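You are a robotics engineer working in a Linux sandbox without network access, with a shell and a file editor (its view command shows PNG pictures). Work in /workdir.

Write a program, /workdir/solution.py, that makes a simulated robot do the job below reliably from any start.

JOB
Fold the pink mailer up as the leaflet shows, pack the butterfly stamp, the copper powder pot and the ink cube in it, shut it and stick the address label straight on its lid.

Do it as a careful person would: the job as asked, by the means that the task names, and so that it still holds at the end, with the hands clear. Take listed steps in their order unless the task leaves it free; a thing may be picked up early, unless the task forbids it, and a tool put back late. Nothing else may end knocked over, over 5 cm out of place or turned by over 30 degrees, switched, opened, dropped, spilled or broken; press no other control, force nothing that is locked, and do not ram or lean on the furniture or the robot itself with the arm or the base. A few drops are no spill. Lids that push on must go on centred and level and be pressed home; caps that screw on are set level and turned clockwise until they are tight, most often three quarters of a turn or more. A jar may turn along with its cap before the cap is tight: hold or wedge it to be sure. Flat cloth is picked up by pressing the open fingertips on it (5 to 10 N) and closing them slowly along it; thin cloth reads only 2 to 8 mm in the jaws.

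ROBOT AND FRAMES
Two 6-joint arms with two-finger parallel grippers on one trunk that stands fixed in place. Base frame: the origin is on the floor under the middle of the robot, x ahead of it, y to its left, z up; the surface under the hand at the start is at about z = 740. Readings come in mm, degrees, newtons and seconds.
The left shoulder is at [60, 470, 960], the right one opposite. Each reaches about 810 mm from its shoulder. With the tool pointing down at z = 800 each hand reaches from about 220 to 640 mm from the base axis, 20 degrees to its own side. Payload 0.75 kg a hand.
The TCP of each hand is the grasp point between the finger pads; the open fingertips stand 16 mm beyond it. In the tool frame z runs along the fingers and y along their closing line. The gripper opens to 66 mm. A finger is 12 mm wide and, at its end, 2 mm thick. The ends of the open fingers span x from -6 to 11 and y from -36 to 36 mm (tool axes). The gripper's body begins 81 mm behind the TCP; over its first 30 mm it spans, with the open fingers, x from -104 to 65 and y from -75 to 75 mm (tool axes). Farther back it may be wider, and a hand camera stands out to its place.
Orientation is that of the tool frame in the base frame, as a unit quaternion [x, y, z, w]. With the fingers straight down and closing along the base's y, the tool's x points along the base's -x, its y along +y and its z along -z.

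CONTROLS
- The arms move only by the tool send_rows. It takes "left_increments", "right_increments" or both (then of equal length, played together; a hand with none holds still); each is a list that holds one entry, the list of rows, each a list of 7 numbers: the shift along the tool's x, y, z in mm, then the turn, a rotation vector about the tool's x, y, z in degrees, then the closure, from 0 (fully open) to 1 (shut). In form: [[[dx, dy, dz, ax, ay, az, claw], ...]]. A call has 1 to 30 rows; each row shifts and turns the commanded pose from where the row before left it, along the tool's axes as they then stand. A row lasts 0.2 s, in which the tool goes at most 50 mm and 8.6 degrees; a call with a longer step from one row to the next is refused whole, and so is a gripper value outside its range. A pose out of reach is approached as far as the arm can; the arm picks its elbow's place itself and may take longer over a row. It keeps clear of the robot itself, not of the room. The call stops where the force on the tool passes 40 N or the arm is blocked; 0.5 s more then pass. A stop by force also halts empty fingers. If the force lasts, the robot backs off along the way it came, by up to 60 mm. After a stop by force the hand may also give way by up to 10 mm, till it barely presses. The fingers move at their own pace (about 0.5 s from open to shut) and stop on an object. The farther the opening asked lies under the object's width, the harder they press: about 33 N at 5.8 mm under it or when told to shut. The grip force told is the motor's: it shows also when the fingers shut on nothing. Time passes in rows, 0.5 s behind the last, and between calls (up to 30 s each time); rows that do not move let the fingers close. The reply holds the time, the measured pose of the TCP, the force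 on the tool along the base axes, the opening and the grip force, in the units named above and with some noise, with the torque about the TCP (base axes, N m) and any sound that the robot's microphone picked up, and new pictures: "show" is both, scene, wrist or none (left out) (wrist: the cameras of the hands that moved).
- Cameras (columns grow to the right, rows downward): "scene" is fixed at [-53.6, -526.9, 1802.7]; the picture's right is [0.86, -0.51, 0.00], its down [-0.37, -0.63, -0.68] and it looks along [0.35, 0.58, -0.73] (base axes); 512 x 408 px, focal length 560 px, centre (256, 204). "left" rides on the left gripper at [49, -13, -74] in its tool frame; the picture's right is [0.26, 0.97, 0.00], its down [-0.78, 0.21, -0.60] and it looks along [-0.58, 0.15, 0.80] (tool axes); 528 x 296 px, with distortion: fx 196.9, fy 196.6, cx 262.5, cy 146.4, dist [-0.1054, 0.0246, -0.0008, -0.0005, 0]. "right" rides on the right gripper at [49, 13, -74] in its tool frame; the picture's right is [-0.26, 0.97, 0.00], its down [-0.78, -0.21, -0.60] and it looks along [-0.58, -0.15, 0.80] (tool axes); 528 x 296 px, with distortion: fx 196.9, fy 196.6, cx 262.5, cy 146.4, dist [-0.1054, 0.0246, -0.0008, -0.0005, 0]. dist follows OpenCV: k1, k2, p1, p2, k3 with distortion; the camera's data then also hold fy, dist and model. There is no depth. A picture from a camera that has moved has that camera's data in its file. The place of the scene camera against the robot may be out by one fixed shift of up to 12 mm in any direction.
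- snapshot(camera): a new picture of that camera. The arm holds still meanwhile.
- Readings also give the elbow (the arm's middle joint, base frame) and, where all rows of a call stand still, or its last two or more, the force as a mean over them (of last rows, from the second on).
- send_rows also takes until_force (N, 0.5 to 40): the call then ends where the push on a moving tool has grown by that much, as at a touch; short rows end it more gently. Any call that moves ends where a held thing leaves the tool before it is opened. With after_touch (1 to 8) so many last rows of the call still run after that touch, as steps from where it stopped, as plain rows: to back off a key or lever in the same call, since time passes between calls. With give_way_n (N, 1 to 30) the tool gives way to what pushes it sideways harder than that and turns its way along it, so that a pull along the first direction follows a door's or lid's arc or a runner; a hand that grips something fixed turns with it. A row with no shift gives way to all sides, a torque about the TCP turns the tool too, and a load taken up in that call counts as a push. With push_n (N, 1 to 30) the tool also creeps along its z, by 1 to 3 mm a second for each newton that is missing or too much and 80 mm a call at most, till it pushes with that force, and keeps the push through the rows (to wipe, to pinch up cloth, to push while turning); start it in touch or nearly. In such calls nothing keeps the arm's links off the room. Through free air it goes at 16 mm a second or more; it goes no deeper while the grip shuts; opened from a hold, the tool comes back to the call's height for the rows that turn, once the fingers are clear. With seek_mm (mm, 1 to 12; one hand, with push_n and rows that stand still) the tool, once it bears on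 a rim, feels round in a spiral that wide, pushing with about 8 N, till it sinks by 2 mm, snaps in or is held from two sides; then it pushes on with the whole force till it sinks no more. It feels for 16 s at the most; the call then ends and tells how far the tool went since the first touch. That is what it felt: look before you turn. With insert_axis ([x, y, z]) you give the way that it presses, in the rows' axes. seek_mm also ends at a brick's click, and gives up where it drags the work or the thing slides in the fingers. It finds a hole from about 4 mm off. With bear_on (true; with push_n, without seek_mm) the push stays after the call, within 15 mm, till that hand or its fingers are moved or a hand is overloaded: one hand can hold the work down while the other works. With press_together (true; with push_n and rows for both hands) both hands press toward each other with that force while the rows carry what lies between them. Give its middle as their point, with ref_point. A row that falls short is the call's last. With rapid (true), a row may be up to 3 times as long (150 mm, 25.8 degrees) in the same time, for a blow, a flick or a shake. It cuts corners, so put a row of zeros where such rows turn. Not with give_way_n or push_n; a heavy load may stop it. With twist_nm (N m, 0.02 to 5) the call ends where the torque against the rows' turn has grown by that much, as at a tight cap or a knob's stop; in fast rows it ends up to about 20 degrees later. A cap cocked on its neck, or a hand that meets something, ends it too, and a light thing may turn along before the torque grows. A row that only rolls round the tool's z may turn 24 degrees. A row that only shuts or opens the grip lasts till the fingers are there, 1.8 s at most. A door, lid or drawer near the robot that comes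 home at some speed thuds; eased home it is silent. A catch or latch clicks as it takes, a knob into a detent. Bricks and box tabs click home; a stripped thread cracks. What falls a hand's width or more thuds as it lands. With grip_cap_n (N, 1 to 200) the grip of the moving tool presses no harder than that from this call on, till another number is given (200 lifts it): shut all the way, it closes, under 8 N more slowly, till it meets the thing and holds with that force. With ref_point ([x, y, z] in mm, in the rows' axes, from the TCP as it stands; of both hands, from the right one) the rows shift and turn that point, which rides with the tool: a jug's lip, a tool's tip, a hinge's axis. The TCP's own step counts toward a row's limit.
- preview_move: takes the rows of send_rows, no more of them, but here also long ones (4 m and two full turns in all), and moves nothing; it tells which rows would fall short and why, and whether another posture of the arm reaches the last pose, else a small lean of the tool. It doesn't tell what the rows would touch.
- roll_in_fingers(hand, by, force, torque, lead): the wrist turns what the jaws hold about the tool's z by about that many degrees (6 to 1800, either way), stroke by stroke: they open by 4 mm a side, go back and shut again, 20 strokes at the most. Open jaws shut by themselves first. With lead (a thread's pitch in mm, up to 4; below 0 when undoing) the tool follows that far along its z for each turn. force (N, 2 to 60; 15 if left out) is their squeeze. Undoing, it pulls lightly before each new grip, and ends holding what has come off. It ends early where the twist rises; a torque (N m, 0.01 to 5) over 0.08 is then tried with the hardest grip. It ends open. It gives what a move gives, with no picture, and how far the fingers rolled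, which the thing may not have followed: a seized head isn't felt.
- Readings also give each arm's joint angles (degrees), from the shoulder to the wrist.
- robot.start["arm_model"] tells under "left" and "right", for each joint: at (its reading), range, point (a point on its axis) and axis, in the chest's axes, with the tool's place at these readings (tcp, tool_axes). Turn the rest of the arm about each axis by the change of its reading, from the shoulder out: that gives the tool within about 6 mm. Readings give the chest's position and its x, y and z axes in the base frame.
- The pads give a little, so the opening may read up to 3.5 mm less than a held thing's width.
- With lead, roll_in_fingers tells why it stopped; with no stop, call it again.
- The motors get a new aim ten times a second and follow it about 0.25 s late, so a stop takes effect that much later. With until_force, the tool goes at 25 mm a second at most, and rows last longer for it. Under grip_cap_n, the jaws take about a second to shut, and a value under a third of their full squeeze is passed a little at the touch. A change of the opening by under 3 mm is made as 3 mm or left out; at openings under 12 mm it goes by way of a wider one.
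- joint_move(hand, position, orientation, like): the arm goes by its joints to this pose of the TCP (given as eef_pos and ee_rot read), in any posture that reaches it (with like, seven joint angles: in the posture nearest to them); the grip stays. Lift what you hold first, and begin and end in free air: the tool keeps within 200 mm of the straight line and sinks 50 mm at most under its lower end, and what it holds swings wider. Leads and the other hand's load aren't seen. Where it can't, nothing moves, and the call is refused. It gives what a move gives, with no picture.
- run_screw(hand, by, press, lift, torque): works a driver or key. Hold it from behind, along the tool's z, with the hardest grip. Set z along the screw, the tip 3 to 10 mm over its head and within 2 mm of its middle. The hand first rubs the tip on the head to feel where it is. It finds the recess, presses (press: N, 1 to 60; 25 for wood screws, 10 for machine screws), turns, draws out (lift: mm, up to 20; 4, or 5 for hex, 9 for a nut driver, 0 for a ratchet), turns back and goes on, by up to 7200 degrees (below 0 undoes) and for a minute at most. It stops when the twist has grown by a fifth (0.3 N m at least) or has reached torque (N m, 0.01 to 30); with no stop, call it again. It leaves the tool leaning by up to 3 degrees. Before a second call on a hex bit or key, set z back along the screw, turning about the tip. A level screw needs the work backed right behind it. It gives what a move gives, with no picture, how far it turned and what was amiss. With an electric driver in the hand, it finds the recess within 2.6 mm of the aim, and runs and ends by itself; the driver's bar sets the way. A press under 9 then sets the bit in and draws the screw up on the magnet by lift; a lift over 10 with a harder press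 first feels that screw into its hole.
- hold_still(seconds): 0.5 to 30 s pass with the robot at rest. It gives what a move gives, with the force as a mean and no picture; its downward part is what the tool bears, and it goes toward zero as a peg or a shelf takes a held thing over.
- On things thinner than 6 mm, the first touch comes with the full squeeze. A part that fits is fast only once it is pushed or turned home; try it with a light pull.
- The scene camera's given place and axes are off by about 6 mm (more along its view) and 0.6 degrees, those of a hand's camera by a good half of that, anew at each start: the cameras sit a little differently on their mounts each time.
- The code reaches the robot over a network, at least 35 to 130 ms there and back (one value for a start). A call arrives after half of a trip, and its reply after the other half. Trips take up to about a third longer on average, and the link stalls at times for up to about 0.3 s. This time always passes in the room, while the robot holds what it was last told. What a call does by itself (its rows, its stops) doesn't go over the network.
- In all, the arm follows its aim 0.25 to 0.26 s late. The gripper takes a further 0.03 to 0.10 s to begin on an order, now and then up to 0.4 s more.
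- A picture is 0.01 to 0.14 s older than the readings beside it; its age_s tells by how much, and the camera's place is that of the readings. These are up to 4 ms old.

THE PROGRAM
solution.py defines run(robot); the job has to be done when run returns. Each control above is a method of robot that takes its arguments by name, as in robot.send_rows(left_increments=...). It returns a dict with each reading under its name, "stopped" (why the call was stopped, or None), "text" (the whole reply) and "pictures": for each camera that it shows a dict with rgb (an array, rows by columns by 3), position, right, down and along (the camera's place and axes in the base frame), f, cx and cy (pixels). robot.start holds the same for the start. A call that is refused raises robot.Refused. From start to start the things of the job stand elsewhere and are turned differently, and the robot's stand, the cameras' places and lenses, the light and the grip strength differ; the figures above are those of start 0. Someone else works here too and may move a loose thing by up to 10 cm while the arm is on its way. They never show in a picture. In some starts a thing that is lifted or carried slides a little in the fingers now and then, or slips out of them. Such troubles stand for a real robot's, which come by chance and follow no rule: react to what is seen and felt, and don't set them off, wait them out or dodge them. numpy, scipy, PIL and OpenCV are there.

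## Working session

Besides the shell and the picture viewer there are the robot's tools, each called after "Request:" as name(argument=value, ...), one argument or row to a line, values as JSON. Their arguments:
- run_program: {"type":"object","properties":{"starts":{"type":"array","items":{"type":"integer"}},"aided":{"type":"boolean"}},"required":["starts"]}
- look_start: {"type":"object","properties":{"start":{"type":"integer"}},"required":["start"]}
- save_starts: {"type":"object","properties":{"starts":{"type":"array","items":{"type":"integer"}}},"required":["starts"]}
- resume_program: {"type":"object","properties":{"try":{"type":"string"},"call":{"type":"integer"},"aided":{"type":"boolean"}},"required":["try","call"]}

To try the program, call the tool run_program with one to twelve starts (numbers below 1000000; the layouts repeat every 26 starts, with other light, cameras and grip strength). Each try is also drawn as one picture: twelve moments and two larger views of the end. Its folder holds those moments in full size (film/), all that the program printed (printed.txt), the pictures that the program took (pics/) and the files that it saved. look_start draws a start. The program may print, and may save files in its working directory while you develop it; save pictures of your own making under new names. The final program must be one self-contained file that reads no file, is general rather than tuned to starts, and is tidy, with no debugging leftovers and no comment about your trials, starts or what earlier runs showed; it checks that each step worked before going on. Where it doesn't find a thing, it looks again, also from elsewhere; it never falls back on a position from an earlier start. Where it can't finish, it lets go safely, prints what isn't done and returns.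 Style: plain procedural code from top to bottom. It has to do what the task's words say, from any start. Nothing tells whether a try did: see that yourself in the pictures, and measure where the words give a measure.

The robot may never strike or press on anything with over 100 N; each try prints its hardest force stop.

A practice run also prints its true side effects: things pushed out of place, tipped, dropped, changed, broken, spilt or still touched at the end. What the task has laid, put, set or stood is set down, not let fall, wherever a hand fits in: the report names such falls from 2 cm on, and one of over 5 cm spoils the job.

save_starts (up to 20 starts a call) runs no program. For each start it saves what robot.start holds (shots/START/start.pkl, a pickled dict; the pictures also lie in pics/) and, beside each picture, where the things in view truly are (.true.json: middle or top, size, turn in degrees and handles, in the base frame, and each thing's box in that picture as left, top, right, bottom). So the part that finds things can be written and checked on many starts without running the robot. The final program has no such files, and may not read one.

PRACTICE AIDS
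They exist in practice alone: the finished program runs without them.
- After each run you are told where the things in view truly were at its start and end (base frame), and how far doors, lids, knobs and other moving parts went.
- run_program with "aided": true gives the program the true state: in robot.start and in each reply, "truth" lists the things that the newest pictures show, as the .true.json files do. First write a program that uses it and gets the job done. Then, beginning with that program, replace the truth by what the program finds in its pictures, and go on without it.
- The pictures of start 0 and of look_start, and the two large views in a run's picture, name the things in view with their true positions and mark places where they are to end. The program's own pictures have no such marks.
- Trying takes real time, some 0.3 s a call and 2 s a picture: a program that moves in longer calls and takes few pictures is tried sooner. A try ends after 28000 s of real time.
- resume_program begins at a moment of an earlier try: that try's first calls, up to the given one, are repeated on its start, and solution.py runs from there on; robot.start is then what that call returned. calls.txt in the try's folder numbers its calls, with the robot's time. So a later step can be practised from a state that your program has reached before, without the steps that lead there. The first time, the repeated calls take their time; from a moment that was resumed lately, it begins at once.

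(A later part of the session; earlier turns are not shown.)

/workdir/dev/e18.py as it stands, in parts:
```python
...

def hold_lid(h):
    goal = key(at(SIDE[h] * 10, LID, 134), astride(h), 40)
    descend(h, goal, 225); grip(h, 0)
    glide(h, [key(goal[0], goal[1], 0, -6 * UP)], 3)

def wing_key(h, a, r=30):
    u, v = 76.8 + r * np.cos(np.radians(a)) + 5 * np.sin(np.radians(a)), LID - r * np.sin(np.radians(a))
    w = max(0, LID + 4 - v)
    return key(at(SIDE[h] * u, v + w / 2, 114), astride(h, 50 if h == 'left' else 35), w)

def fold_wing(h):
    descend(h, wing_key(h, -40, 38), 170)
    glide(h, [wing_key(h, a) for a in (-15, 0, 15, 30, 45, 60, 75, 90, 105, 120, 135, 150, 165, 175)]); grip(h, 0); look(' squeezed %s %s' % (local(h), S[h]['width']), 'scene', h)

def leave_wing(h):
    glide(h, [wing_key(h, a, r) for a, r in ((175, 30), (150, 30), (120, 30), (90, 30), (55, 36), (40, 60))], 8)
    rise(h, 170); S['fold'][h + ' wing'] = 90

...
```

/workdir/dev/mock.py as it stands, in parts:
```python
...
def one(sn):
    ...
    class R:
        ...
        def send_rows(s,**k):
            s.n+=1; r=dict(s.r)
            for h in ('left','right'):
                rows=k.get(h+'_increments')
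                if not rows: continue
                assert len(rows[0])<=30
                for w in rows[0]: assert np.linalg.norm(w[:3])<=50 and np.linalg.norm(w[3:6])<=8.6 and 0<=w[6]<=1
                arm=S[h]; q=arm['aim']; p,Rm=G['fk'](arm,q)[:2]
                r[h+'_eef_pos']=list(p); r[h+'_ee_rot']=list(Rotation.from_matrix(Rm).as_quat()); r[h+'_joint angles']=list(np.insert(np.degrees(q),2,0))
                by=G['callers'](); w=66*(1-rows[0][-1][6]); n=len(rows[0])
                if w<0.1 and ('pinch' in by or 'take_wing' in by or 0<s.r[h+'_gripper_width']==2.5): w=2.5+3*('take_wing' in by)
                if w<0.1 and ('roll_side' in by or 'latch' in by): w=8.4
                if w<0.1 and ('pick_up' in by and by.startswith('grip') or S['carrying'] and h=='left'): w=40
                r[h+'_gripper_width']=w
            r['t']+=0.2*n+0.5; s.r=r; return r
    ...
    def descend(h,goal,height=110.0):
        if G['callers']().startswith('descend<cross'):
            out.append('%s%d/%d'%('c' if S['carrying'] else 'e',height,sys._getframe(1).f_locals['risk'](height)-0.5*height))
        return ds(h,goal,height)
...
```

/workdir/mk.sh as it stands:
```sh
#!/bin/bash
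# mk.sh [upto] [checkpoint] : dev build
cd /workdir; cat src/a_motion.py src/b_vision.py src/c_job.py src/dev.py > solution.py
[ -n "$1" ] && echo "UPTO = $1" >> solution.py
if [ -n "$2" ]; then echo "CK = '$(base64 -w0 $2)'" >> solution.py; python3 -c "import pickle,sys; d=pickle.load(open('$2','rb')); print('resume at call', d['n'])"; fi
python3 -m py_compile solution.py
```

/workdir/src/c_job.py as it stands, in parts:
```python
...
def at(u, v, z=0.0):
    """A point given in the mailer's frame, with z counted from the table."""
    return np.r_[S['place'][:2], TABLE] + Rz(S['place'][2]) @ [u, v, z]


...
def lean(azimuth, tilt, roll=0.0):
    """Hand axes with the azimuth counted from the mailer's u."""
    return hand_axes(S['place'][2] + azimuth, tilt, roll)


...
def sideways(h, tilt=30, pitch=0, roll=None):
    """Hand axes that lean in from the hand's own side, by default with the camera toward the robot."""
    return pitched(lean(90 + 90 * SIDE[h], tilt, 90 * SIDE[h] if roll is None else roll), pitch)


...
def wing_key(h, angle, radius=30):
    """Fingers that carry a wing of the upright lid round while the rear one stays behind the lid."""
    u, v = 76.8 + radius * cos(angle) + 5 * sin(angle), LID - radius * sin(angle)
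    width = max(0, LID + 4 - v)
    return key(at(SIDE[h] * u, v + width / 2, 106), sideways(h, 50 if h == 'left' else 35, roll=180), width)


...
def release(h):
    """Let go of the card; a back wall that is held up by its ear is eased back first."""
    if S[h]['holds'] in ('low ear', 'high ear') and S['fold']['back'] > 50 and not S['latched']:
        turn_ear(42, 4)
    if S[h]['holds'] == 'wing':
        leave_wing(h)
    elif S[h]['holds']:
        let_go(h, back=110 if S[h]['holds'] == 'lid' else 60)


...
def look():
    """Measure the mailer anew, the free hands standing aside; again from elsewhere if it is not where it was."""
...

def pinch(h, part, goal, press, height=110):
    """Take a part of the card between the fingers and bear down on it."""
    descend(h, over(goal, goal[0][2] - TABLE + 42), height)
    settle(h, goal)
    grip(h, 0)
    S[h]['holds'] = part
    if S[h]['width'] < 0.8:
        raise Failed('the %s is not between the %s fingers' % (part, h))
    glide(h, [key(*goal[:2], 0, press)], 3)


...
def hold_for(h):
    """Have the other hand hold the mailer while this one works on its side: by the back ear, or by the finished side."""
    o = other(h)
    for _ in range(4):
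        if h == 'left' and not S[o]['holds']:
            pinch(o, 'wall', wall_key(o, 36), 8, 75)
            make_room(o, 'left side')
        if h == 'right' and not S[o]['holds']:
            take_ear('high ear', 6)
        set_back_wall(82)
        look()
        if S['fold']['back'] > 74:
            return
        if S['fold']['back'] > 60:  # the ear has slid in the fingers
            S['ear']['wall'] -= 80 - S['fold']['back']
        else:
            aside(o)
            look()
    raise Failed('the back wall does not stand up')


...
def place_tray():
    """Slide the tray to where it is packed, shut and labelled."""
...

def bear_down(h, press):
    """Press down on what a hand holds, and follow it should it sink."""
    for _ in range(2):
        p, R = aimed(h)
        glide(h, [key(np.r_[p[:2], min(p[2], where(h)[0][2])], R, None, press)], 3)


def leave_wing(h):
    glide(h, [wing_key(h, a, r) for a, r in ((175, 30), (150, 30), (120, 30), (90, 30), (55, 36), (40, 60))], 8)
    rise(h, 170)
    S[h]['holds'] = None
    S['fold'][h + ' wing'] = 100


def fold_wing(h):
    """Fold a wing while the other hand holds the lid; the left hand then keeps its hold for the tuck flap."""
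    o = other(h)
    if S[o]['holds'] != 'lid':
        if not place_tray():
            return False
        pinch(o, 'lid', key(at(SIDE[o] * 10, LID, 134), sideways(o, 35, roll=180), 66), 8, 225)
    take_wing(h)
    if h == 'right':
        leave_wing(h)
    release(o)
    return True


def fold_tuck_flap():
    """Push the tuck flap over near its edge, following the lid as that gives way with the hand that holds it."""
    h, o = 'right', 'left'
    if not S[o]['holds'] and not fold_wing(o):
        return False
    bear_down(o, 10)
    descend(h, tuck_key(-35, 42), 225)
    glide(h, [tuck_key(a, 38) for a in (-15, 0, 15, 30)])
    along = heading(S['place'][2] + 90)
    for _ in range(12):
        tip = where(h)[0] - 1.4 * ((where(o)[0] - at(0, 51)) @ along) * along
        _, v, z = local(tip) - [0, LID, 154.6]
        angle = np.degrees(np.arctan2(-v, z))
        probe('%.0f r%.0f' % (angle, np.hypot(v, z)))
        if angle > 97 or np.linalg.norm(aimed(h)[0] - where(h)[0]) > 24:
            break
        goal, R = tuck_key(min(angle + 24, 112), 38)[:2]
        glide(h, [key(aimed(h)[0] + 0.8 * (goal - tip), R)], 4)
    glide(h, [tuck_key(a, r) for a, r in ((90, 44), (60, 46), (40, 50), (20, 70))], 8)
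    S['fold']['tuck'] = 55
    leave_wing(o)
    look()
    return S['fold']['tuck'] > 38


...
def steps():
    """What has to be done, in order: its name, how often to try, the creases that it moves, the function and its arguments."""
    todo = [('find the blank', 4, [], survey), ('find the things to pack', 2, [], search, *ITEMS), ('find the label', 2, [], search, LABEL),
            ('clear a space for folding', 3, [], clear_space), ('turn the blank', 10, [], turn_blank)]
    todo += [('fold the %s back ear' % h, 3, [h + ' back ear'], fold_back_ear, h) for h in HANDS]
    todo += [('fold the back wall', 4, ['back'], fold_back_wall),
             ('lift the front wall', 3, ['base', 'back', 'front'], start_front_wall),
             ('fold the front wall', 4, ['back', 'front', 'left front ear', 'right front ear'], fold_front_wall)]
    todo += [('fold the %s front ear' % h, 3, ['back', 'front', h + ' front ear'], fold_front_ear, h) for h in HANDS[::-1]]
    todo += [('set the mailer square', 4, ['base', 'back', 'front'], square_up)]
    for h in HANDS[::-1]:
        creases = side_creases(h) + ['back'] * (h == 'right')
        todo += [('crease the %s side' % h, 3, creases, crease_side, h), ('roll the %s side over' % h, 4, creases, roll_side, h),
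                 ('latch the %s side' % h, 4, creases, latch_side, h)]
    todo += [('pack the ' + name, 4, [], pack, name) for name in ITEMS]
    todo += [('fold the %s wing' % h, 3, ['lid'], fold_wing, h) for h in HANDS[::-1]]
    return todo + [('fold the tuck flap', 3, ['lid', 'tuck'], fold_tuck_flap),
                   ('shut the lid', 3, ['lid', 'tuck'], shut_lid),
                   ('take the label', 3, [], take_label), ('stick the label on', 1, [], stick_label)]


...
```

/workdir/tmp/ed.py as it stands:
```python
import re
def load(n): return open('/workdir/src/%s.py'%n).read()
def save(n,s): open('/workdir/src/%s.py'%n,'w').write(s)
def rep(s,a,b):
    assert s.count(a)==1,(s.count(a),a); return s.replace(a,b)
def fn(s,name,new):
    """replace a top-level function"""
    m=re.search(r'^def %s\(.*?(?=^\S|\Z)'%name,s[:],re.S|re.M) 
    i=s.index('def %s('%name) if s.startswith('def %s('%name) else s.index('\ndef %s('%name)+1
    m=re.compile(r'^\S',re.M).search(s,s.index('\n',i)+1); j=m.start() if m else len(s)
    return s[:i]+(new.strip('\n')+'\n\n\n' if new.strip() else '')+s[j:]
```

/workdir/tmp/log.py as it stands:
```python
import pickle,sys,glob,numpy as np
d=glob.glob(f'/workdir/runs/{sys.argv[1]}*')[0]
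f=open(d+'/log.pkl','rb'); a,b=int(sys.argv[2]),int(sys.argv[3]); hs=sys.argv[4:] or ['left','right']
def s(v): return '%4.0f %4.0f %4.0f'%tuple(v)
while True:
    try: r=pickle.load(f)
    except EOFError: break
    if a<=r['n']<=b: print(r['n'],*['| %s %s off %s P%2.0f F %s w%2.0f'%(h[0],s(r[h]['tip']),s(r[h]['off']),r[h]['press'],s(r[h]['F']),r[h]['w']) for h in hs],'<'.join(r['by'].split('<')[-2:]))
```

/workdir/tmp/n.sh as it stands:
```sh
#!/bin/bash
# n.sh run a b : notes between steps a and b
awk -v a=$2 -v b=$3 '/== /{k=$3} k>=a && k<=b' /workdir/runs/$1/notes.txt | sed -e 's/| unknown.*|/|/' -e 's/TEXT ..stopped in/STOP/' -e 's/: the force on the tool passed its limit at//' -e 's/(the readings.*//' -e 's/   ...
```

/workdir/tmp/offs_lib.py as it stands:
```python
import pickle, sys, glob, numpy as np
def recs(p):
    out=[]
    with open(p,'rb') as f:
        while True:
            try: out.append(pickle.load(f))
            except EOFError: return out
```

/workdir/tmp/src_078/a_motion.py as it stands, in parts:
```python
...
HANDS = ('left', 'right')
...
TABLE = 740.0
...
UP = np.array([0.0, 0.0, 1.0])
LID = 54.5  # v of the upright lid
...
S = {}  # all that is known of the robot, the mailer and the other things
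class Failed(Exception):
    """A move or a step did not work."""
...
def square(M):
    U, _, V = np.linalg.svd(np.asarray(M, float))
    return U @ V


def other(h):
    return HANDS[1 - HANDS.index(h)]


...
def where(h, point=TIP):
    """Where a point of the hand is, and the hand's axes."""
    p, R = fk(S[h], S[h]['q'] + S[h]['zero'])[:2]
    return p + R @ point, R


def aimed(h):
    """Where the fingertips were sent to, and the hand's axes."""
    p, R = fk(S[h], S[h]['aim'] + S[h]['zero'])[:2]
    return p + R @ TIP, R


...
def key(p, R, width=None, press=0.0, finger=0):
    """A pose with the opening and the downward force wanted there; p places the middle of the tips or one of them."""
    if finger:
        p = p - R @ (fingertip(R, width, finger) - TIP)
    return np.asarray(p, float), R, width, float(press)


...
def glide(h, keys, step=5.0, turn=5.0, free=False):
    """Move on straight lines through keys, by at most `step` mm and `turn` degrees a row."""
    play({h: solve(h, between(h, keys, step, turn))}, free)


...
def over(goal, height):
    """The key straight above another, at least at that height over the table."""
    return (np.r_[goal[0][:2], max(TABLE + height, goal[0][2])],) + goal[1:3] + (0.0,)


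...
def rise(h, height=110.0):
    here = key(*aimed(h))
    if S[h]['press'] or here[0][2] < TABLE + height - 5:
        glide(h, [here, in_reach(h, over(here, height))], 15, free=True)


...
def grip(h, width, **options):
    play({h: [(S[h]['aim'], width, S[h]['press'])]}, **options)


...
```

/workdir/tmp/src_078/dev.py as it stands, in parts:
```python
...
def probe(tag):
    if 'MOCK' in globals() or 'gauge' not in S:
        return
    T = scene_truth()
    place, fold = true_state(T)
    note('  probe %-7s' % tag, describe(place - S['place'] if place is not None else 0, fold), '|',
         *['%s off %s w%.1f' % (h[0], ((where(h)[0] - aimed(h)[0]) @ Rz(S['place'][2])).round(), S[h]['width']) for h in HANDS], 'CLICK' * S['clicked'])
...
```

```bash
cd /workdir && tmp/n.sh 078_start48 13 14 190 | sed -n '8,22p'; echo; tmp/n.sh 078_start49 22 25 170 | grep -v "probe [0-9]"; for d in runs/078_start*; do echo -n "${d#runs/} "; awk '/== 19 /{f=1} f && /match (stamp|pot|cube|label) 110/ && /in box/ {split($0,a,"in box "); gsub(/[\[\]]/," ",a[2]); split(a[2],b," "); if (b[1]>-70 && b[1]<70) printf "%s(%s,%s,%s) ", $3, b[1], b[2], b[4]} END{print ""}' $d/notes.txt; done; ls tmp/*.png *.png 2>/dev/null | grep -i leaf
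```

```text
 333 [416 123 -89] Lbe=91 Lfe=86 B=83 F=88 Rin=21 | moved [-5 2 -1] err [-0 0 0.4] Rout~50 Rtop~48 | crease_side:1676
 333 == 14 roll the right side over
 336 [416 123 -89] Lbe=90 Lfe=86 B=73 F=88 Rin=21 | moved [-0 -0 -0] err [-1 0 0.1] Rout~49 Rtop~47 | roll_side:1700
 339 [416 121 -89] Lbe=91 Lfe=86 B=80 F=88 Rin=21 Rbe=88 | moved [-0 -2 -0] err [-0 -2 -0] Rout~50 Rtop~47 | roll_side:1700
 345 probe over [ 0 2 -0] Lbe=90 Rtop=68 Rin=26 Rout=89 Rfe=89 Lfe=86 Rbe=89 | l off [-3 1 2] w1.7 r off [0 3 0] w50.7 
 346 STOP row 5 (left hand) 49 N 
 360 [405 118 -92] Rin=42 Rtop=48 Rfe=85 Lfe=86 Rout=51 Rbe=80 Lbe=91 F=88 | moved [-10 -4 -3] err [-1 -2 0.2] Rtop~54 Rin~36 B~46 | 
 368 [406 118 -92] Lbe=91 Lfe=86 B=80 F=88 | moved [0 0 0] err [ 0 -1 -0.2] Rout~50 Rtop~50 Rin~33 | roll_side:1700
 372 probe over [-0 1 0] Lbe=90 Rin=47 Rtop=53 Rfe=88 Rout=75 Lfe=86 Rbe=86 | l off [-3 1 -1] w1.7 r off [-4 -1 6] w49.3 
 376 probe backed [-0 1 0] Lbe=91 Rtop=66 Rin=55 Rout=90 Rfe=90 Lfe=87 Rbe=90 | l off [-3 4 1] w2.0 r off [3 3 1] w36.1 
 378 probe curl [-0 1 0] Lbe=91 Rin=75 Rfe=91 Rout=90 Rtop=81 Rbe=91 Lfe=87 | l off [-3 4 1] w2.0 r off [-3 -4 6] w27.7 
 381 probe pinch [-0 1 0] Lbe=91 Rin=107 Rout=90 Rfe=90 Rtop=73 Rbe=90 Lfe=87 | l off [-3 4 1] w2.0 r off [ 2 -1 -1] w8.1 
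 388 probe free [-0 1 0] Lbe=91 Rtop=75 Rin=104 Lfe=87 Rfe=89 Rout=90 Rbe=89 | l off [-2 4 1] w2.0 r off [-0 -1 -2] w32.8 
 391 TEXT ['heard: click']
 397 [405 117 -91] Lbe=90 Lfe=86 B=86 F=88 Rin=99 Rbe=89 T=2 | moved [-0 -1 1] err [-0 -0 -0] Rout~87 Rtop~90 Rin~90 | roll_side:1728

 570 == 22 fold the right wing
 573 [396 7 -89] Ltop=81 Rtop=83 Lout=90 Lin=98 Rout=90 Rin=96 | moved [ 1 1 -0] err [ 0 -1 -0.1] | fold_wing:1841
 589 probe right wing [3 2 1] Rwing=172 Rtop=83 Rin=96 Rout=90 B=90 Ltop=81 Lin=98 | l off [-1 0 -0] w2.0 r off [ 1 -2 -3] w6.0 CLICK
 594 == 23 fold the left wing
 600 [400 6 -88] Rwing=94 Ltop=81 Rtop=83 Lout=90 Rout=90 Lin=98 Rin=96 | moved [ 4 -1 0] err [ 0 -1 -0.2] | fold_wing:1841
 616 probe left wing [ 3 -1 2] Lwing=6 Rwing=94 Ltop=81 Lin=98 Lout=90 B=90 Rtop=83 Rin=96 | l off [-0 0 1] w2.0 r off [-1 1 4] w2.0 CLICK
 624 [405 11 -92] Rwing=94 B=90 Rtop=83 Lwing=2 Rin=96 Rout=90 Ltop=81 F=90 | moved [ 5 6 -3] err [ 0 -2 -0.1] | 
 630 probe left wing [-1 -2 1] Lwing=172 lid=3 Rwing=94 Ltop=81 Lin=98 Lout=90 B=90 Rtop=83 Rin=96 T=3 | l off [-0 -2 -2] w5.2 r off [-1 4 3] w2.0 CLICK
 633 == 24 fold the tuck flap
 663 [411 6 -89] Rwing=94 Lwing=104 tuck=57 Rtop=83 Ltop=81 Rout=90 Rin=96 Lout=90 Lin=98 | moved [ 7 -5 2] err [-0 -1 -0.8] | fold_tuck_flap:1872
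 663 == 25 shut the lid
 667 [413 5 -90] Ltop=81 Lout=90 Lin=98 Lwing=104 B=90 F=90 tuck=57 Rwing=94 Rin=96 | moved [ 2 -1 -0] err [ 0 -1 -0.3] | shut_lid:1893
 674 probe lid80 [-0 1 0] Ltop=81 Lwing=103 tuck=57 Lout=90 Lin=98 lid=76 F=90 Rwing=94 Rtop=83 B=91 | l off [ 1 -0 2] w0.0 r off [-3 3 6] w0.0 CLICK
 678 STOP row 3 (right hand): the held thing left the tool; the commanded pose is now the measured one']
 681 probe vee [6 2 2] Ltop=82 tuck=106 Lwing=103 Lout=90 Lin=98 lid=76 F=90 Rwing=94 Rtop=83 B=90 | l off [-0 0 2] w0.0 r off [-6 -4 4] w32.2 CLICK
 689 [420 5 -87] Ltop=82 Rtop=83 Lout=90 Lin=98 Lwing=103 Rwing=94 Rout=90 Rin=96 lid=91 F=89 tuck=88 B=91 | moved [8 0 3] err [-1 -1 -0.2] lid~84 | shut_lid:1913
078_start31 stamp(33.,1.,-0.1) pot(-36.,31.,89.9) cube(-27.,-22.,-179.0) label(20.,0.,0.8) 
078_start40 stamp(28.,0.,90.3) pot(-37.,27.,85.3) cube(-32.,-20.,-88.6) label(26.,-6.,1.9) 
078_start41 stamp(27.,2.,-90.3) pot(-41.,25.,88.5) cube(-36.,-22.,179.6) label(23.,1.,-0.1) 
078_start42 stamp(27.,6.,-0.1) pot(-38.,25.,92.9) cube(-37.,-18.,-89.1) label(21.,1.,0.3) 
078_start46 stamp(26.,2.,-0.0) pot(-37.,26.,91.8) cube(-33.,-30.,1.5) label(25.,2.,-0.7) 
078_start48 stamp(29.,4.,89.6) pot(-41.,28.,88.9) cube(-30.,-19.,-179.3) label(28.,7.,-0.7) 
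078_start49 stamp(27.,5.,90.5) pot(-38.,28.,96.0) cube(-28.,-21.,91.0) label(23.,-2.,0.4) 
```

```bash
cd /workdir && tmp/n.sh 078_start46 21 21 170; python3 tmp/log.py 078_start46 $(awk '/== 21 /{print $1+12}' runs/078_start46/notes.txt) $(awk '/== 22 /{print $1}' runs/078_start46/notes.txt) left | cut -c1-110; find . -name "*.png" -not -path "./runs/*" -not -path "./shots/*" | head -30
```

```text
 525 == 21 pack the ink cube
 528 [407 5 -92] Ltop=81 Rtop=88 Lout=90 Lin=98 Rout=90 Rin=92 | moved [-0 0 -0] err [ 1 -0 0.3] | pack:1788
 539 match cube 110 0.84 [508 161 761] 205 err [ 1 -1 0] -1 tilt 0 in box [-159 96 21] -63.1
 549 [408 4 -92] Ltop=81 Lout=90 Lin=98 Lbe=89 Rtop=88 Rout=90 Rin=92 | moved [ 0 -1 -0] err [ 1 -1 0.2] | pack:1795
 562 match cube 110 0.60 [379 39 764] 270 err [-0 -0 0] -1 tilt 0 in box [-33 -30 24] 1.5
 564 [396 6 -88] Ltop=81 Lout=90 Lin=98 Rtop=88 Rout=90 Rin=92 | moved [-11 1 4] err [ 1 -0 0.1] | pack:1803
537 | l -158   95   60 off   -0   -1   -2 P 0 F    7   13   -4 w66 pick_up<pack:1793
538 | l -156   96   61 off    2   -0   -1 P 0 F   -1   -2   -6 w66 pick_up<pack:1793
540 | l -158   97   48 off    0   -0    3 P 0 F    2    3    4 w66 pick_up<pack:1793
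541 | l -157   98   46 off    1    1    1 P 0 F   -6  -11    2 w66 pick_up<pack:1793
542 | l -158   98   45 off    0    1   -0 P 0 F   -2   -4    2 w66 pick_up<pack:1793
543 | l -159   97    7 off   -1    0   -1 P 0 F    2    2    4 w66 pick_up<pack:1793
544 | l -158   96    4 off    1    2   -0 P 0 F   -2   -3    6 w35 pick_up<pack:1793
545 | l -157   97   73 off    2    3    3 P 0 F    8   14   -2 w35 cross<pack:1794
546 | l -195   11   82 off   25   56  -10 P 0 F    7   10   -3 w35 cross<pack:1794
547 | l -220  -44   92 off   -0    1   -0 P 0 F    7    7   -4 w35 cross<pack:1794
548 | l -221  -46   92 off   -1   -1   -1 P 0 F   -2   -3   -4 w35 cross<pack:1794
550 | l  -35  -19   83 off   -1   -0    1 P 0 F  -11   -8    1 w35 glide<pack:1797
551 | l  -38  -18   43 off   -4    0   -0 P 0 F    1    1    3 w35 set_down<pack:1798
552 | l  -34  -20   43 off    0   -1    1 P 0 F  -10   -7    3 w35 set_down<pack:1798
553 | l  -34  -20   24 off    0   -1   -1 P 0 F   -1   -1    3 w35 set_down<pack:1798
554 | l  -33  -20   19 off    1   -1   -1 P 0 F    1    1    3 w35 set_down<pack:1798
555 | l  -33  -19   16 off    1    0    2 P 0 F    2    2    4 w35 set_down<pack:1798
556 | l  -33  -18    9 off    1    0    2 P 0 F    1    2    5 w35 set_down<pack:1798
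557 | l  -34  -19    7 off    0   -0    5 P 0 F  -10   -7   10 w35 set_down<pack:1798
558 | l  -33  -19    7 off    1    0    3 P 0 F    4    3   -4 w35 set_down<pack:1798
559 | l  -33  -19    8 off    1   -0    3 P 0 F    9    5   -3 w43 set_down<pack:1798
560 | l  -33  -21   73 off    1   -2   -2 P 0 F    2    2   -5 w44 set_down<pack:1798
561 | l  -34  -23   90 off    0   -3   -0 P 0 F   -1   -0   -6 w66 glide<pack:1800
563 | l -219  -42   94 off    2    4    2 P 0 F    7    7   -3 w66 glide<pack:1802
./tmp/m2.png
./tmp/m0.png
./tmp/a.png
./tmp/layouts.png
./tmp/m1.png
./tmp/m.png
./tmp/b.png
./start0/pics/000_scene.png
./start0/pics/000_left.png
./start0/pics/000_right.png
./m.png
```

```bash
cd /workdir && ls runs/078_start46/film | head -20; ls runs/078_start46/pics | wc -l; python3 - <<'E'
import cv2,glob,numpy as np
f=sorted(glob.glob('runs/078_start46/film/*'))
im=cv2.imread(f[-1]); print(f[-1], im.shape)
E
```

```text
00_0s.png
01_197s.png
02_488s.png
03_718s.png
04_799s.png
05_878s.png
06_899s.png
07_1149s.png
08_1288s.png
09_1297s.png
10_1365s.png
11_1506s.png
308
runs/078_start46/film/11_1506s.png (400, 640, 3)
```

```bash
cd /workdir && python3 - <<'E'
import cv2,glob,numpy as np
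best=[]
for f in glob.glob('runs/078_start46/pics/*left.png')+glob.glob('runs/078_start46/pics/*right.png')+glob.glob('runs/078_start42/pics/*left.png')+glob.glob('runs/078_start42/pics/*right.png'):
    im=cv2.imread(f); h=cv2.cvtColor(im,cv2.COLOR_BGR2HSV)
    e=cv2.Canny(im,60,140)
    best.append((int((e>0).sum()),f))
best.sort(reverse=True); print(best[:4])
a=cv2.imread('runs/078_start46/film/00_0s.png')[20:150,190:440]
cv2.imwrite('tmp/leaf.png',np.vstack([cv2.resize(a,(1056,549),interpolation=cv2.INTER_CUBIC),cv2.resize(cv2.imread(best[0][1]),None,fx=2,fy=2,interpolation=cv2.INTER_CUBIC)]))
E
```

```text
[(9592, 'runs/078_start46/pics/695_right.png'), (8944, 'runs/078_start46/pics/271_right.png'), (8904, 'runs/078_start46/pics/260_right.png'), (8901, 'runs/078_start46/pics/689_right.png')]
```

View /workdir/tmp/leaf.png

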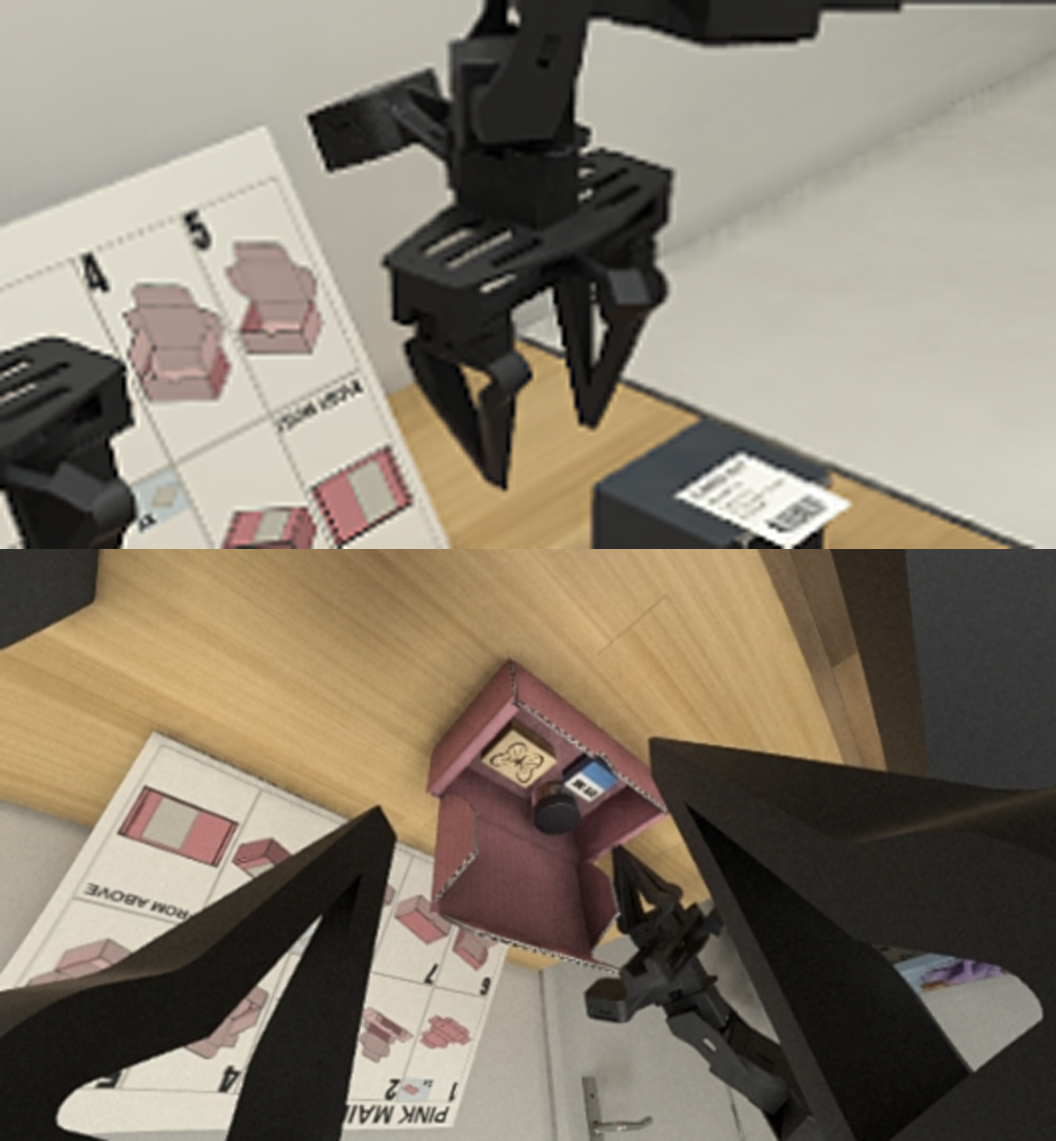

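```bash
cd /workdir/tmp && cat > e80.py <<'E'
from ed import *
s=load('c_job')
s=rep(s,"S['ear']['wall'] -= 80 - S['fold']['back']","S['ear']['wall'] -= 78 - S['fold']['back']")
s=rep(s,'''    if S[h]['holds'] == 'wing':
        leave_wing(h)
    elif S[h]['holds']:
''','''    if S[h]['holds']:
''')
s=rep(s,'''def pinch(h, part, goal, press, height=110):
    """Take a part of the card between the fingers and bear down on it."""
    descend(h, over(goal, goal[0][2] - TABLE + 42), height)
''','''def pinch(h, part, goal, press, height=110, start=42 * UP):
    """Take a part of the card between the fingers and bear down on it."""
    descend(h, key(goal[0] + start, *goal[1:3]), height)
''')
s=fn(s,'take_wing','''
def hold_lid(h):
    """Have a hand hold the upright lid: the left one from over its unfolded wing, the right one by the folded tuck flap."""
    if S[h]['holds']:
        return look()
    if not place_tray():
        raise Failed('the tray is not in its place')
    if h == 'left':
        pinch(h, 'lid', key(at(-47, LID, 106), sideways(h, 50, roll=180), 66), 8, 225)
    else:
        tuck = S['fold']['tuck']
        R = lean(90, tuck, -90)
        pinch(h, 'tuck flap', key(at(10, LID, 154.6) - 14 * R[:, 2], R, 40), 8, 200, -50 * R[:, 2])
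    for _ in range(2):  # follow the lid, should it sink
        p, R = aimed(h)
        glide(h, [key(np.r_[p[:2], min(p[2], where(h)[0][2])], R, None, 10)], 3)
''')
s=fn(s,'bear_down','')
s=fn(s,'leave_wing','')
s=fn(s,'fold_wing','''
def fold_wing(h):
    """Carry a wing round onto the upright lid and squeeze the two together, so that it springs back to square."""
    hold_lid(other(h))
    probe('held')
    descend(h, wing_key(h, -40, 38), 170)
    glide(h, [wing_key(h, a, np.interp(a, (60, 110), (37, 30))) for a in np.r_[-15:166:15, 175]])
    grip(h, 0)
    probe(h + ' wing')
    both = S[h]['width'] > 3.5
    glide(h, [wing_key(h, a, r) for a, r in ((175, 30), (150, 30), (120, 30), (90, 30), (55, 36), (40, 60))], 8)
    rise(h, 170)
    if both:
        S['fold'][h + ' wing'] = 94
    if both and h == 'left':
        release('right')
    return both
''')
s=rep(s,'''    if not S[o]['holds'] and not fold_wing(o):
        return False
    bear_down(o, 10)
''','''    hold_lid(o)
''')
s=rep(s,'''    leave_wing(o)
    look()
''','''    release(o)
    look()
''')
s=rep(s,'''    todo += [('fold the %s wing' % h, 3, ['lid'], fold_wing, h) for h in HANDS[::-1]]
    return todo + [('fold the tuck flap', 3, ['lid', 'tuck'], fold_tuck_flap),
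''','''    return todo + [('fold the right wing', 3, ['lid'], fold_wing, 'right'),
                   ('fold the tuck flap', 3, ['lid', 'tuck'], fold_tuck_flap),
                   ('fold the left wing', 3, ['lid', 'tuck'], fold_wing, 'left'),
''')
save('c_job',s)
E
python3 e80.py && cd .. && ./mk.sh && python3 dev/mock.py 21 | tail -3; ./mk.sh 25 runs/078_start49/ck_21.pkl
```

```text
21 e90/0 c70/0 e90/0 c50/0 e90/0 c50/0 
   !! FAILED step 22 could not fold the right wing at call 423: [400.   5. -90.] F=88 B=88 Lfe=88 Lbe=88 Lout=90 Ltop=90 Lin=90 Rfe=88 Rbe=88 Rout=90 Rtop=9 calls 395 t 981
resume at call 570
```

```bash
cd /workdir && grep -n "wing\|width" dev/mock.py | cut -c1-220
```

```text
31:                if w<0.1 and ('pinch' in by or 'take_wing' in by or 0<s.r[h+'_gripper_width']==2.5): w=2.5+3*('take_wing' in by)
34:                r[h+'_gripper_width']=w
```

Request:
resume_program(
  try="078_start49",
  call=570,
  aided=true,
)

```text
start 49: the program ran to its end; ended at 1344 s after 110 calls; force stops 0; side effects: none; picture: runs/079_start49/film.png
truly, at the start (base frame, mm): pink mailer middle [332.0, -34.0, 741.0], turned -119.0 degrees; butterfly stamp middle [455.0, 206.0, 752.0], turned 76.0 degrees; pink mailer inside top [335.0, -35.0, 743.0], turned -119.0 degrees; copper powder pot middle [381.0, 243.0, 758.0], turned -6.0 degrees; ink cube middle [293.0, 287.0, 750.0], turned -74.0 degrees; address label middle [508.0, -316.0, 815.0], turned -87.0 degrees; pink mailer front wall middle [264.0, 4.0, 741.0], turned to 0.0 degrees (shut 90.0, open 0.0); pink mailer right front ear middle [213.0, -91.0, 741.0], turned to -0.0 degrees (shut 90.0, open 0.0); pink mailer right outer wall middle [277.0, -135.0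, 741.0], turned to -0.0 degrees (shut 90.0, open 0.0); pink mailer right wall top middle [263.0, -161.0, 741.0], turned to -0.0 degrees (shut 90.0, open 0.0); pink mailer back wall middle [401.0, -71.0, 741.0], turned to -0.0 degrees (shut 90.0, open 0.0); pink mailer right back ear middle [348.0, -164.0, 741.0], turned to 0.0 degrees (shut 90.0, open 0.0); pink mailer right inner wall middle [249.0, -186.0, 741.0], turned to 0.0 degrees (shut 90.0, open 0.0); pink mailer left front ear middle [316.0, 97.0, 741.0], turned to -0.0 degrees (shut 90.0, open 0.0); pink mailer left outer wall middle [387.0, 68.0, 741.0], turned to -0.0 degrees (shut 90.0, open 0.0); pink mailer left back ear middle [450.0, 24.0, 741.0], turned to 0.0 degrees (shut 90.0, open 0.0)
truly, at the end (base frame, mm): address label middle [508.0, -316.0, 815.0], turned -87.0 degrees; pink mailer left wall top middle [404.0, 87.0, 795.0], turned to 81.3 degrees (shut 90.0, open 0.0); pink mailer right wall top middle [406.0, -84.0, 795.0], turned to 82.8 degrees (shut 90.0, open 0.0); pink mailer left outer wall middle [404.0, 90.0, 768.0], turned to 89.5 degrees (shut 90.0, open 0.0); pink mailer left lid wing middle [405.0, 77.0, 773.0], turned to 93.3 degrees (shut 90.0, open 0.0); pink mailer left inner wall middle [404.0, 83.0, 770.0], turned to 97.8 degrees (shut 90.0, open 0.0); pink mailer right lid wing middle [407.0, -75.0, 773.0], turned to 93.1 degrees (shut 90.0, open 0.0); pink mailer right outer wall middle [406.0, -87.0, 768.0], turned to 89.5 degrees (shut 90.0, open 0.0); pink mailer right inner wall middle [406.0, -80.0, 770.0], turned to 96.3 degrees (shut 90.0, open 0.0); pink mailer lid middle [406.0, 1.0, 792.0], turned to 91.3 degrees (shut 90.0, open 0.0); pink mailer front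 wall middle [353.0, 1.0, 768.0], turned to 89.2 degrees (shut 90.0, open 0.0); pink mailer back wall middle [456.0, 2.0, 768.0], turned to 91.2 degrees (shut 90.0, open 0.0); label feeder middle [546.0, -314.0, 777.0], turned -87.0 degrees; mailer leaflet middle [700.0, -5.0, 873.0], turned -90.0 degrees
truly, parts that move: pink mailer front wall turns from 90 (shut) to 0 (open) degrees: 0 at the start, 0 to 160.5 on the way, 89.2 at the end; pink mailer right front ear turns from 90 (shut) to 0 (open) degrees: -0 at the start, -76.1 to 172 on the way, 89.4 at the end; pink mailer right outer wall turns from 90 (shut) to 0 (open) degrees: -0 at the start, -0.1 to 90.5 on the way, 89.5 at the end; pink mailer right wall top turns from 90 (shut) to 0 (open) degrees: -0 at the start, -0 to 98.9 on the way, 82.8 at the end; pink mailer back wall turns from 90 (shut) to 0 (open) degrees: -0 at the start, -0 to 91.5 on the way, 91.2 at the end; pink mailer right back ear turns from 90 (shut) to 0 (open) degrees: 0 at the start, 0 to 172 on the way, 89.4 at the end; pink mailer right inner wall turns from 90 (shut) to 0 (open) degrees: 0 at the start, 0 to 106.3 on the way, 96.3 at the end; pink mailer left front ear turns from 90 (shut) to 0 (open) degrees: -0 at the start, -76.1 to 172 on the way, 89.4 at the end
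ended after step 25, call 680, 278 s real
```

```bash
cd /workdir && sed -i "s/'take_wing' in by/'fold_wing' in by/g" dev/mock.py; tmp/n.sh 079_start49 22 25 190 | sed 's/ [LR]\(top\|out\|in\)=[0-9]*//g'
```

```text
 570 == 22 fold the right wing
 574 [395 7 -89] Lfe=89 Rfe=89 | moved [ 1 0 -0] err [ 0 -1 -0.1] | fold_wing:1828
 586 probe held [2 0 1] B=90 F=89 | l off [1 1 0] w2.0 r off [ 2 -1 7] w66.0 CLICK
 594 probe right wing [4 1 2] Rwing=172 | l off [-1 1 0] w2.0 r off [ 3 -1 -2] w5.8 CLICK
 596 == 23 fold the tuck flap
 599 [398 6 -87] B=91 Rwing=93 F=89 | moved [ 2 -1 2] err [-2 -2 0.3] | fold_tuck_flap:1847
 605 probe 17 r37 [ 1 2 -0] tuck=15 lid=2 B=91 Rwing=93 F=90 | l off [-1 -2 -0] w2.0 r off [3 7 1] w0.0 CLICK
 607 probe 29 r37 [ 1 2 -1] tuck=24 lid=3 B=90 Rwing=93 F=90 | l off [-1 -2 -0] w2.2 r off [6 9 1] w0.0 CLICK
 609 probe 39 r38 [ 1 2 -1] tuck=31 lid=3 B=90 Rwing=93 F=90 | l off [-1 -2 -0] w2.2 r off [ 7 11 4] w0.0 CLICK
 611 probe 45 r39 [ 1 2 -1] tuck=38 lid=4 B=90 Rwing=93 F=90 | l off [-1 -2 -0] w2.2 r off [ 8 14 9] w0.0 CLICK
 613 probe 61 r45 [ 1 2 -1] tuck=59 lid=4 B=90 Rwing=93 F=90 | l off [-1 -3 -0] w2.2 r off [ 2 7 11] w0.0 CLICK
 615 probe 79 r44 [ 1 2 -1] tuck=83 lid=3 Rwing=93 B=90 F=90 | l off [-1 -2 -0] w2.2 r off [-3 3 9] w0.0 CLICK
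 617 probe 94 r43 [ 1 2 -1] tuck=103 lid=2 Rwing=93 B=90 F=90 | l off [-1 -2 -0] w2.0 r off [-6 -1 8] w0.0 CLICK
 619 probe 102 r42 [ 1 2 -1] tuck=115 Rwing=93 B=91 | l off [-1 -1 -0] w2.0 r off [-7 -3 8] w0.0 CLICK
 628 [397 6 -89] Rwing=93 tuck=59 | moved [-1 -0 -2] err [-0 -1 0.1] tuck~53 | fold_tuck_flap:1863
 628 == 24 fold the left wing
 630 [397 6 -89] Rwing=93 tuck=59 | moved [ 0 0 -0] err [-0 -1 0.1] tuck~53 | fold_wing:1828
 642 probe held [ 0 1 -0] tuck=54 Rwing=93 B=90 F=90 | l off [-0 -2 2] w66.0 r off [ 1 -0 -0] w2.0 CLICK
 650 probe left wing [ 1 0 -0] tuck=54 Lwing=172 lid=2 Rwing=93 B=90 F=90 T=2 | l off [-2 -2 -2] w5.8 r off [ 2 1 -0] w2.0 CLICK
 655 == 25 shut the lid
 662 [400 5 -89] Lwing=93 B=90 F=90 tuck=52 Rwing=93 | moved [ 3 -1 -1] err [-0 -2 -0.7] | shut_lid:1884
 667 probe lid80 [0 2 1] Lwing=93 tuck=52 lid=75 F=90 Rwing=93 B=92 | l off [-2 2 0] w0.0 r off [-2 2 7] w0.0 CLICK
 672 probe vee [0 2 1] tuck=117 Lwing=93 lid=73 F=90 Rwing=93 B=90 | l off [-2 2 0] w0.0 r off [-6 -3 7] w31.2 CLICK
 680 [400 5 -89] Lwing=93 Rwing=93 lid=91 F=89 tuck=88 B=91 | moved [-1 -0 0] err [-1 -1 -0.3] lid~84 | shut_lid:1904
```

```bash
cd /workdir/tmp && cat > moved.py <<'E'
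import glob, sys, numpy as np
from offs_lib import recs
for d in sorted(glob.glob('../runs/'+sys.argv[1])):
    D=recs(d+'/data.pkl'); L=recs(d+'/log.pkl'); last={}; out=[]
    carry=[r['n'] for r in L if 'set_down' in r['by']]
    for r in D:
        for name,t in r.get('T',{}).items():
            if name in ('butterfly stamp','copper powder pot','ink cube','label feeder'):
                p=np.array(t['centre'])
                if name in last and np.linalg.norm(p-last[name][0])>6 and abs(last[name][0][2]-p[2])<1.5 and p[2]<780 and not any(last[name][1]<c<r['n'] for c in carry) and (name=='label feeder' or last[name][0][1]>110):
                    out.append('%s %s@%d-%d %s'%(name.split()[-1],(p-last[name][0]).round()[:2],last[name][1],r['n'],r['by'][-22:]))
                last[name]=(p,r['n'])
    print(d[8:],out)
E
python3 moved.py '07[4678]_start*' | grep -v '\[\]$'; cd ..; grep -l "left hand): the held thing left" runs/07[4678]_start*/notes.txt; grep -h "Trouble" runs/07[4678]_start*/printed.txt | cut -c1-130 | sort | uniq -c
```

```text
074_start3 ['stamp [ 23. -20.]@449-461 ']
074_start6 ['pot [  1. -75.]@442-452 spot<pick_up<pack:1750']
076_start18 ['pot [ 79. -25.]@591-601 spot<pick_up<pack:1753']
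077_start33 ['pot [-8.  8.]@122-137 e<look<turn_blank:1445']
078_start31 ['pot [-31.  73.]@471-482 spot<pick_up<pack:1793']
runs/074_start0/notes.txt
runs/074_start19/notes.txt
runs/074_start3/notes.txt
runs/076_start17/notes.txt
runs/076_start18/notes.txt
runs/076_start21/notes.txt
runs/076_start25/notes.txt
runs/077_start27/notes.txt
runs/077_start28/notes.txt
runs/077_start39/notes.txt
runs/078_start31/notes.txt
runs/078_start40/notes.txt
runs/078_start41/notes.txt
      1 Trouble while trying to crease the left side: stopped in row 5 (right hand): the force on the tool passed its limit at 49 N (the r
      1 Trouble while trying to fold the left wing: the left wing has not come round
      1 Trouble while trying to pack the butterfly stamp: something lies where the thing is to stand
      1 Trouble while trying to pack the butterfly stamp: stopped in row 7 (left hand): the held thing left the tool; the commanded pose i
      1 Trouble while trying to pack the butterfly stamp: the butterfly stamp is not to be found on the table
      1 Trouble while trying to pack the copper powder pot: something lies where the thing is to stand
      3 Trouble while trying to pack the copper powder pot: the copper powder pot is not to be found on the table
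      1 Trouble while trying to roll the right side over: stopped in row 5 (left hand): the force on the tool passed its limit at 49 N (th
      2 Trouble while trying to roll the right side over: the back wall does not stand up
      1 Trouble while trying to shut the lid: stopped in row 1 (right hand): the held thing left the tool; the commanded pose is now the m
      1 Trouble while trying to stick the label on: the right hand cannot reach [251.  76. 890.]
      1 Trouble while trying to take the label: the right hand has not got to [ 376. -308.  876.]
```

```bash
cd /workdir && sed -n '/^def confirmed/,$p' src/b_vision.py | sed -n '1,8p;/^def calibrate/,$p'
```

```text
def confirmed(views, x):
    """The share of the mailer's outline that the pictures fill with card."""
    drawn = [draw_mailer(v[2], panel_frames(dict(zip(PANELS, x[3:])), x[:3])) for v in views]
    return sum(np.sum(d * v[2]['card']) for d, v in zip(drawn, views)) / (sum(np.sum(d * v[2]['weight']) for d, v in zip(drawn, views)) + 30)


def fit_mailer(views, creases):
    """The parameters of the mailer that explain the pictures best; the creases named may have moved far."""
def calibrate(pics):
    """Joint zeros, camera mounts and the blank's place from pictures of the flat blank."""
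    seen, prior = [], believed()
    for h in HANDS:
        S[h]['pink'] = np.median([card_colour(pic['rgb']) for pic in pics if pic['hand'] == h])
    for pic in pics:
        place = fit_place([read_card(pic)], prior[0], prior, 60)[:3]
        pic['rays'] = rays(pic, pink_edge(pic['rgb'], S[pic['hand']]['pink']))
        c, C, H, count = fit_camera(pic, place)
        noise = np.linalg.inv(H + 1e-6 * np.eye(6)) + np.diag([0.6 ** 2] * 3 + [0.003 ** 2] * 3)
        if count > 80:
            seen.append((pic, c - np.r_[place[:2], 0], C, place[2], np.linalg.cholesky(np.linalg.inv(noise)).T))
    if any(sum(pic['hand'] == h for pic, *_ in seen) < 4 for h in HANDS):
        return False
    spread = np.r_[np.tile(np.r_[np.radians([1, 0.6, 0.6, 2.5, 2.5, 2.5]), [4] * 3, np.radians([0.3] * 3)], 2), 40, 40, 8]

    def misfit(x):
        x, out = x * spread, [x]
        place = S['place'] + x[24:]
        for pic, c, C, yaw, L in seen:
            k, Y = 12 * HANDS.index(pic['hand']), Rz(place[2] - yaw)
            c1, C1 = camera(pic, x[k:k + 6], x[k + 6:k + 12])
            out.append(L @ np.r_[c1 - Y @ c - np.r_[place[:2], 0], logr(C1 @ (Y @ C).T)])
        return np.concatenate(out)

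    fit = least_squares(misfit, np.zeros(27), loss='soft_l1', f_scale=2.0)
    S['chi'] = np.sqrt(2 * fit.cost / len(fit.fun)), len(seen)
    if fit.cost > 2 * len(fit.fun):
        return False
    x = fit.x * spread
    for k, h in enumerate(HANDS):
        S[h]['zero'], S[h]['mount'] = x[12 * k:12 * k + 6], x[12 * k + 6:12 * k + 12]
    S['place'] += x[24:]
    return True


def patch(x0, x1, y0, y1):
    return [(x0, y0), (x1, y0), (x1, y1), (x0, y1)]


def ring(radius):
    return [(radius * cos(a), radius * sin(a)) for a in range(0, 360, 10)]


WING = [(1, 1), (7, 12.5), (12, 15.5), (17, 16.3), (20.5, 12.5), (19.5, 6.5), (15.2, 0), (16.4, -7), (15, -13.3), (9.7, -16.3), (4.5, -13), (1, -4),
        (5, -12.3), (9.7, -14.5), (13.3, -12), (14.4, -6.7), (13.3, 0), (17.5, 7), (18.5, 12), (16.3, 14.4), (12, 14.3), (7.3, 11.8)]
WOOD, SHADE, INK = (160, 125, 78), (105, 62, 72), (45, 42, 38)
# each thing from above: the radius that is compared, the grounds it may lie on, and its coloured shapes
LOOKS = {STAMP: (32, (WOOD, SHADE), [((190, 162, 110), patch(-25, 25, -20, 20)), ((145, 122, 84), ring(8)), (INK, patch(-1.4, 1.4, -7, 5)),
                                     (INK, WING), (INK, [(-x, y) for x, y in WING])]),
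         POT: (28, (WOOD, SHADE), [((55, 55, 56), ring(22))]),
         CUBE: (26, (WOOD, SHADE), [((190, 186, 176), patch(-18, 18, -3, 18)), ((95, 93, 88), patch(-14, 14, 3, 11)), ((80, 120, 165), patch(-18, 18, -18, -3))]),
         LABEL: (58, ((60, 62, 66), (215, 145, 160)), [((225, 225, 222), patch(-35, 35, -45, 45)), ((150, 150, 150), patch(-30, 28, 31, 40)),
                                                     ((195, 195, 193), patch(-30, 10, -7, 25)), ((125, 125, 125), patch(-24, 24, -35, -18))])}
SURE = {STAMP: 0.45, POT: 0.58, CUBE: 0.5, LABEL: 0.68}


def tones(rgb):
    L = np.log(rgb.astype(np.float32) + 15)
    return L @ np.float32([[0.2, 2, 0], [0.6, -2, -1.2], [0.2, 0, 1.2]])


def pattern(name, ground, yaw, step):
    """The tones of a thing on a ground, less their mean, with pixels `step` mm wide, and the disc that they fill."""
    radius, _, shapes = LOOKS[name]
    n = radius // step
    rgb = np.full((8 * n, 8 * n, 3), ground, np.uint8)
    for colour, outline in shapes:
        cv2.fillPoly(rgb, [np.int32(np.round(np.array(outline) @ Rz(yaw)[:2, :2].T * 4 / step + 4 * n - 0.5))], colour)
    T = tones(cv2.GaussianBlur(shrunk(rgb, 4), (0, 0), 0.8))
    disc = (np.hypot(*np.mgrid[-n:n, -n:n] + 0.5) < n).astype(np.float32)
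    return (T - T[disc > 0].mean(0)) * disc[..., None], disc


def from_above(pic, middle, yaw, half):
    """The level plane round a point as the picture shows it, one pixel a millimetre."""
    c, C = camera(pic)
    P = middle + np.pad(np.mgrid[-half:half, -half:half].T + 0.5, ((0, 0), (0, 0), (0, 1))) @ Rz(yaw).T
    return cv2.remap(pic['rgb'], np.float32(project(pic, (P - c) @ C) - 0.5), None, cv2.INTER_LINEAR, borderMode=cv2.BORDER_REPLICATE)


def likeness(product, variance, T):
    """The correlation of a pattern with an image; faint contrast counts for less."""
    return product / np.sqrt((np.maximum(variance, 0) + 0.1 * np.sum(T ** 2)) * np.sum(T ** 2))


def in_sight(pic, middle, half):
    """Which points of a level grid, 2 mm fine, a picture shows from steeply above."""
    c, C = camera(pic)
    D = middle - c + np.pad(np.mgrid[-half:half + 1:2, -half:half + 1:2].T, ((0, 0), (0, 0), (0, 1)))
    uv = project(pic, D @ C)
    return (np.hypot(D[..., 0], D[..., 1]) < -1.4 * D[..., 2]) & (uv > 10).all(-1) & (uv < np.array(pic['rgb'].shape[1::-1]) - 10).all(-1)


def match(pic, name, middle, half):
    """How well a thing's top is matched in a picture within `half` of a point, and its middle and turn there."""
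    radius, grounds, _ = LOOKS[name]
    image, shown = tones(shrunk(from_above(pic, middle, 0, half + radius), 2)), in_sight(pic, middle, half)
    disc = pattern(name, grounds[0], 0, 2)[1]
    total = sum(cv2.matchTemplate(image[..., i], disc, cv2.TM_CCORR) ** 2 for i in range(3))
    variance = cv2.matchTemplate((image ** 2).sum(-1), disc, cv2.TM_CCORR) - total / disc.sum()
    options = []
    for ground in grounds:
        for yaw in range(0, 1 if name == POT else 360, 12):
            T = pattern(name, ground, yaw, 2)[0]
            _, value, _, corner = cv2.minMaxLoc(shown * likeness(cv2.matchTemplate(image, T, cv2.TM_CCORR), variance, T))
            options.append((value, corner, yaw, ground))
    value, corner, yaw, ground = max(options)
    T, disc = pattern(name, ground, 0, 1)

    def mismatch(x):
        seen = tones(from_above(pic, np.r_[x[:2], middle[2]], x[2], radius))[disc > 0]
        return -likeness(np.sum(seen * T[disc > 0]), np.sum((seen - seen.mean(0)) ** 2), T)

    x = np.r_[middle[:2] + 2 * np.array(corner) - half, yaw]
    fit = minimize(mismatch, x, method='Nelder-Mead', options=dict(initial_simplex=x + np.eye(4, 3) * [2, 2, 6], xatol=0.1, fatol=1e-3))
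    return min(-fit.fun, value + 0.2), np.r_[fit.x[:2], middle[2]], fit.x[2]


def spot(name, h, top=None):
    """Look for a thing round a point, by default where it was last seen."""
    score, *seen = match(view(h), name, S['seen'][name][0] if top is None else top, 110)
    if score > SURE[name]:
        S['seen'][name] = tuple(seen)
    return score > SURE[name]
```

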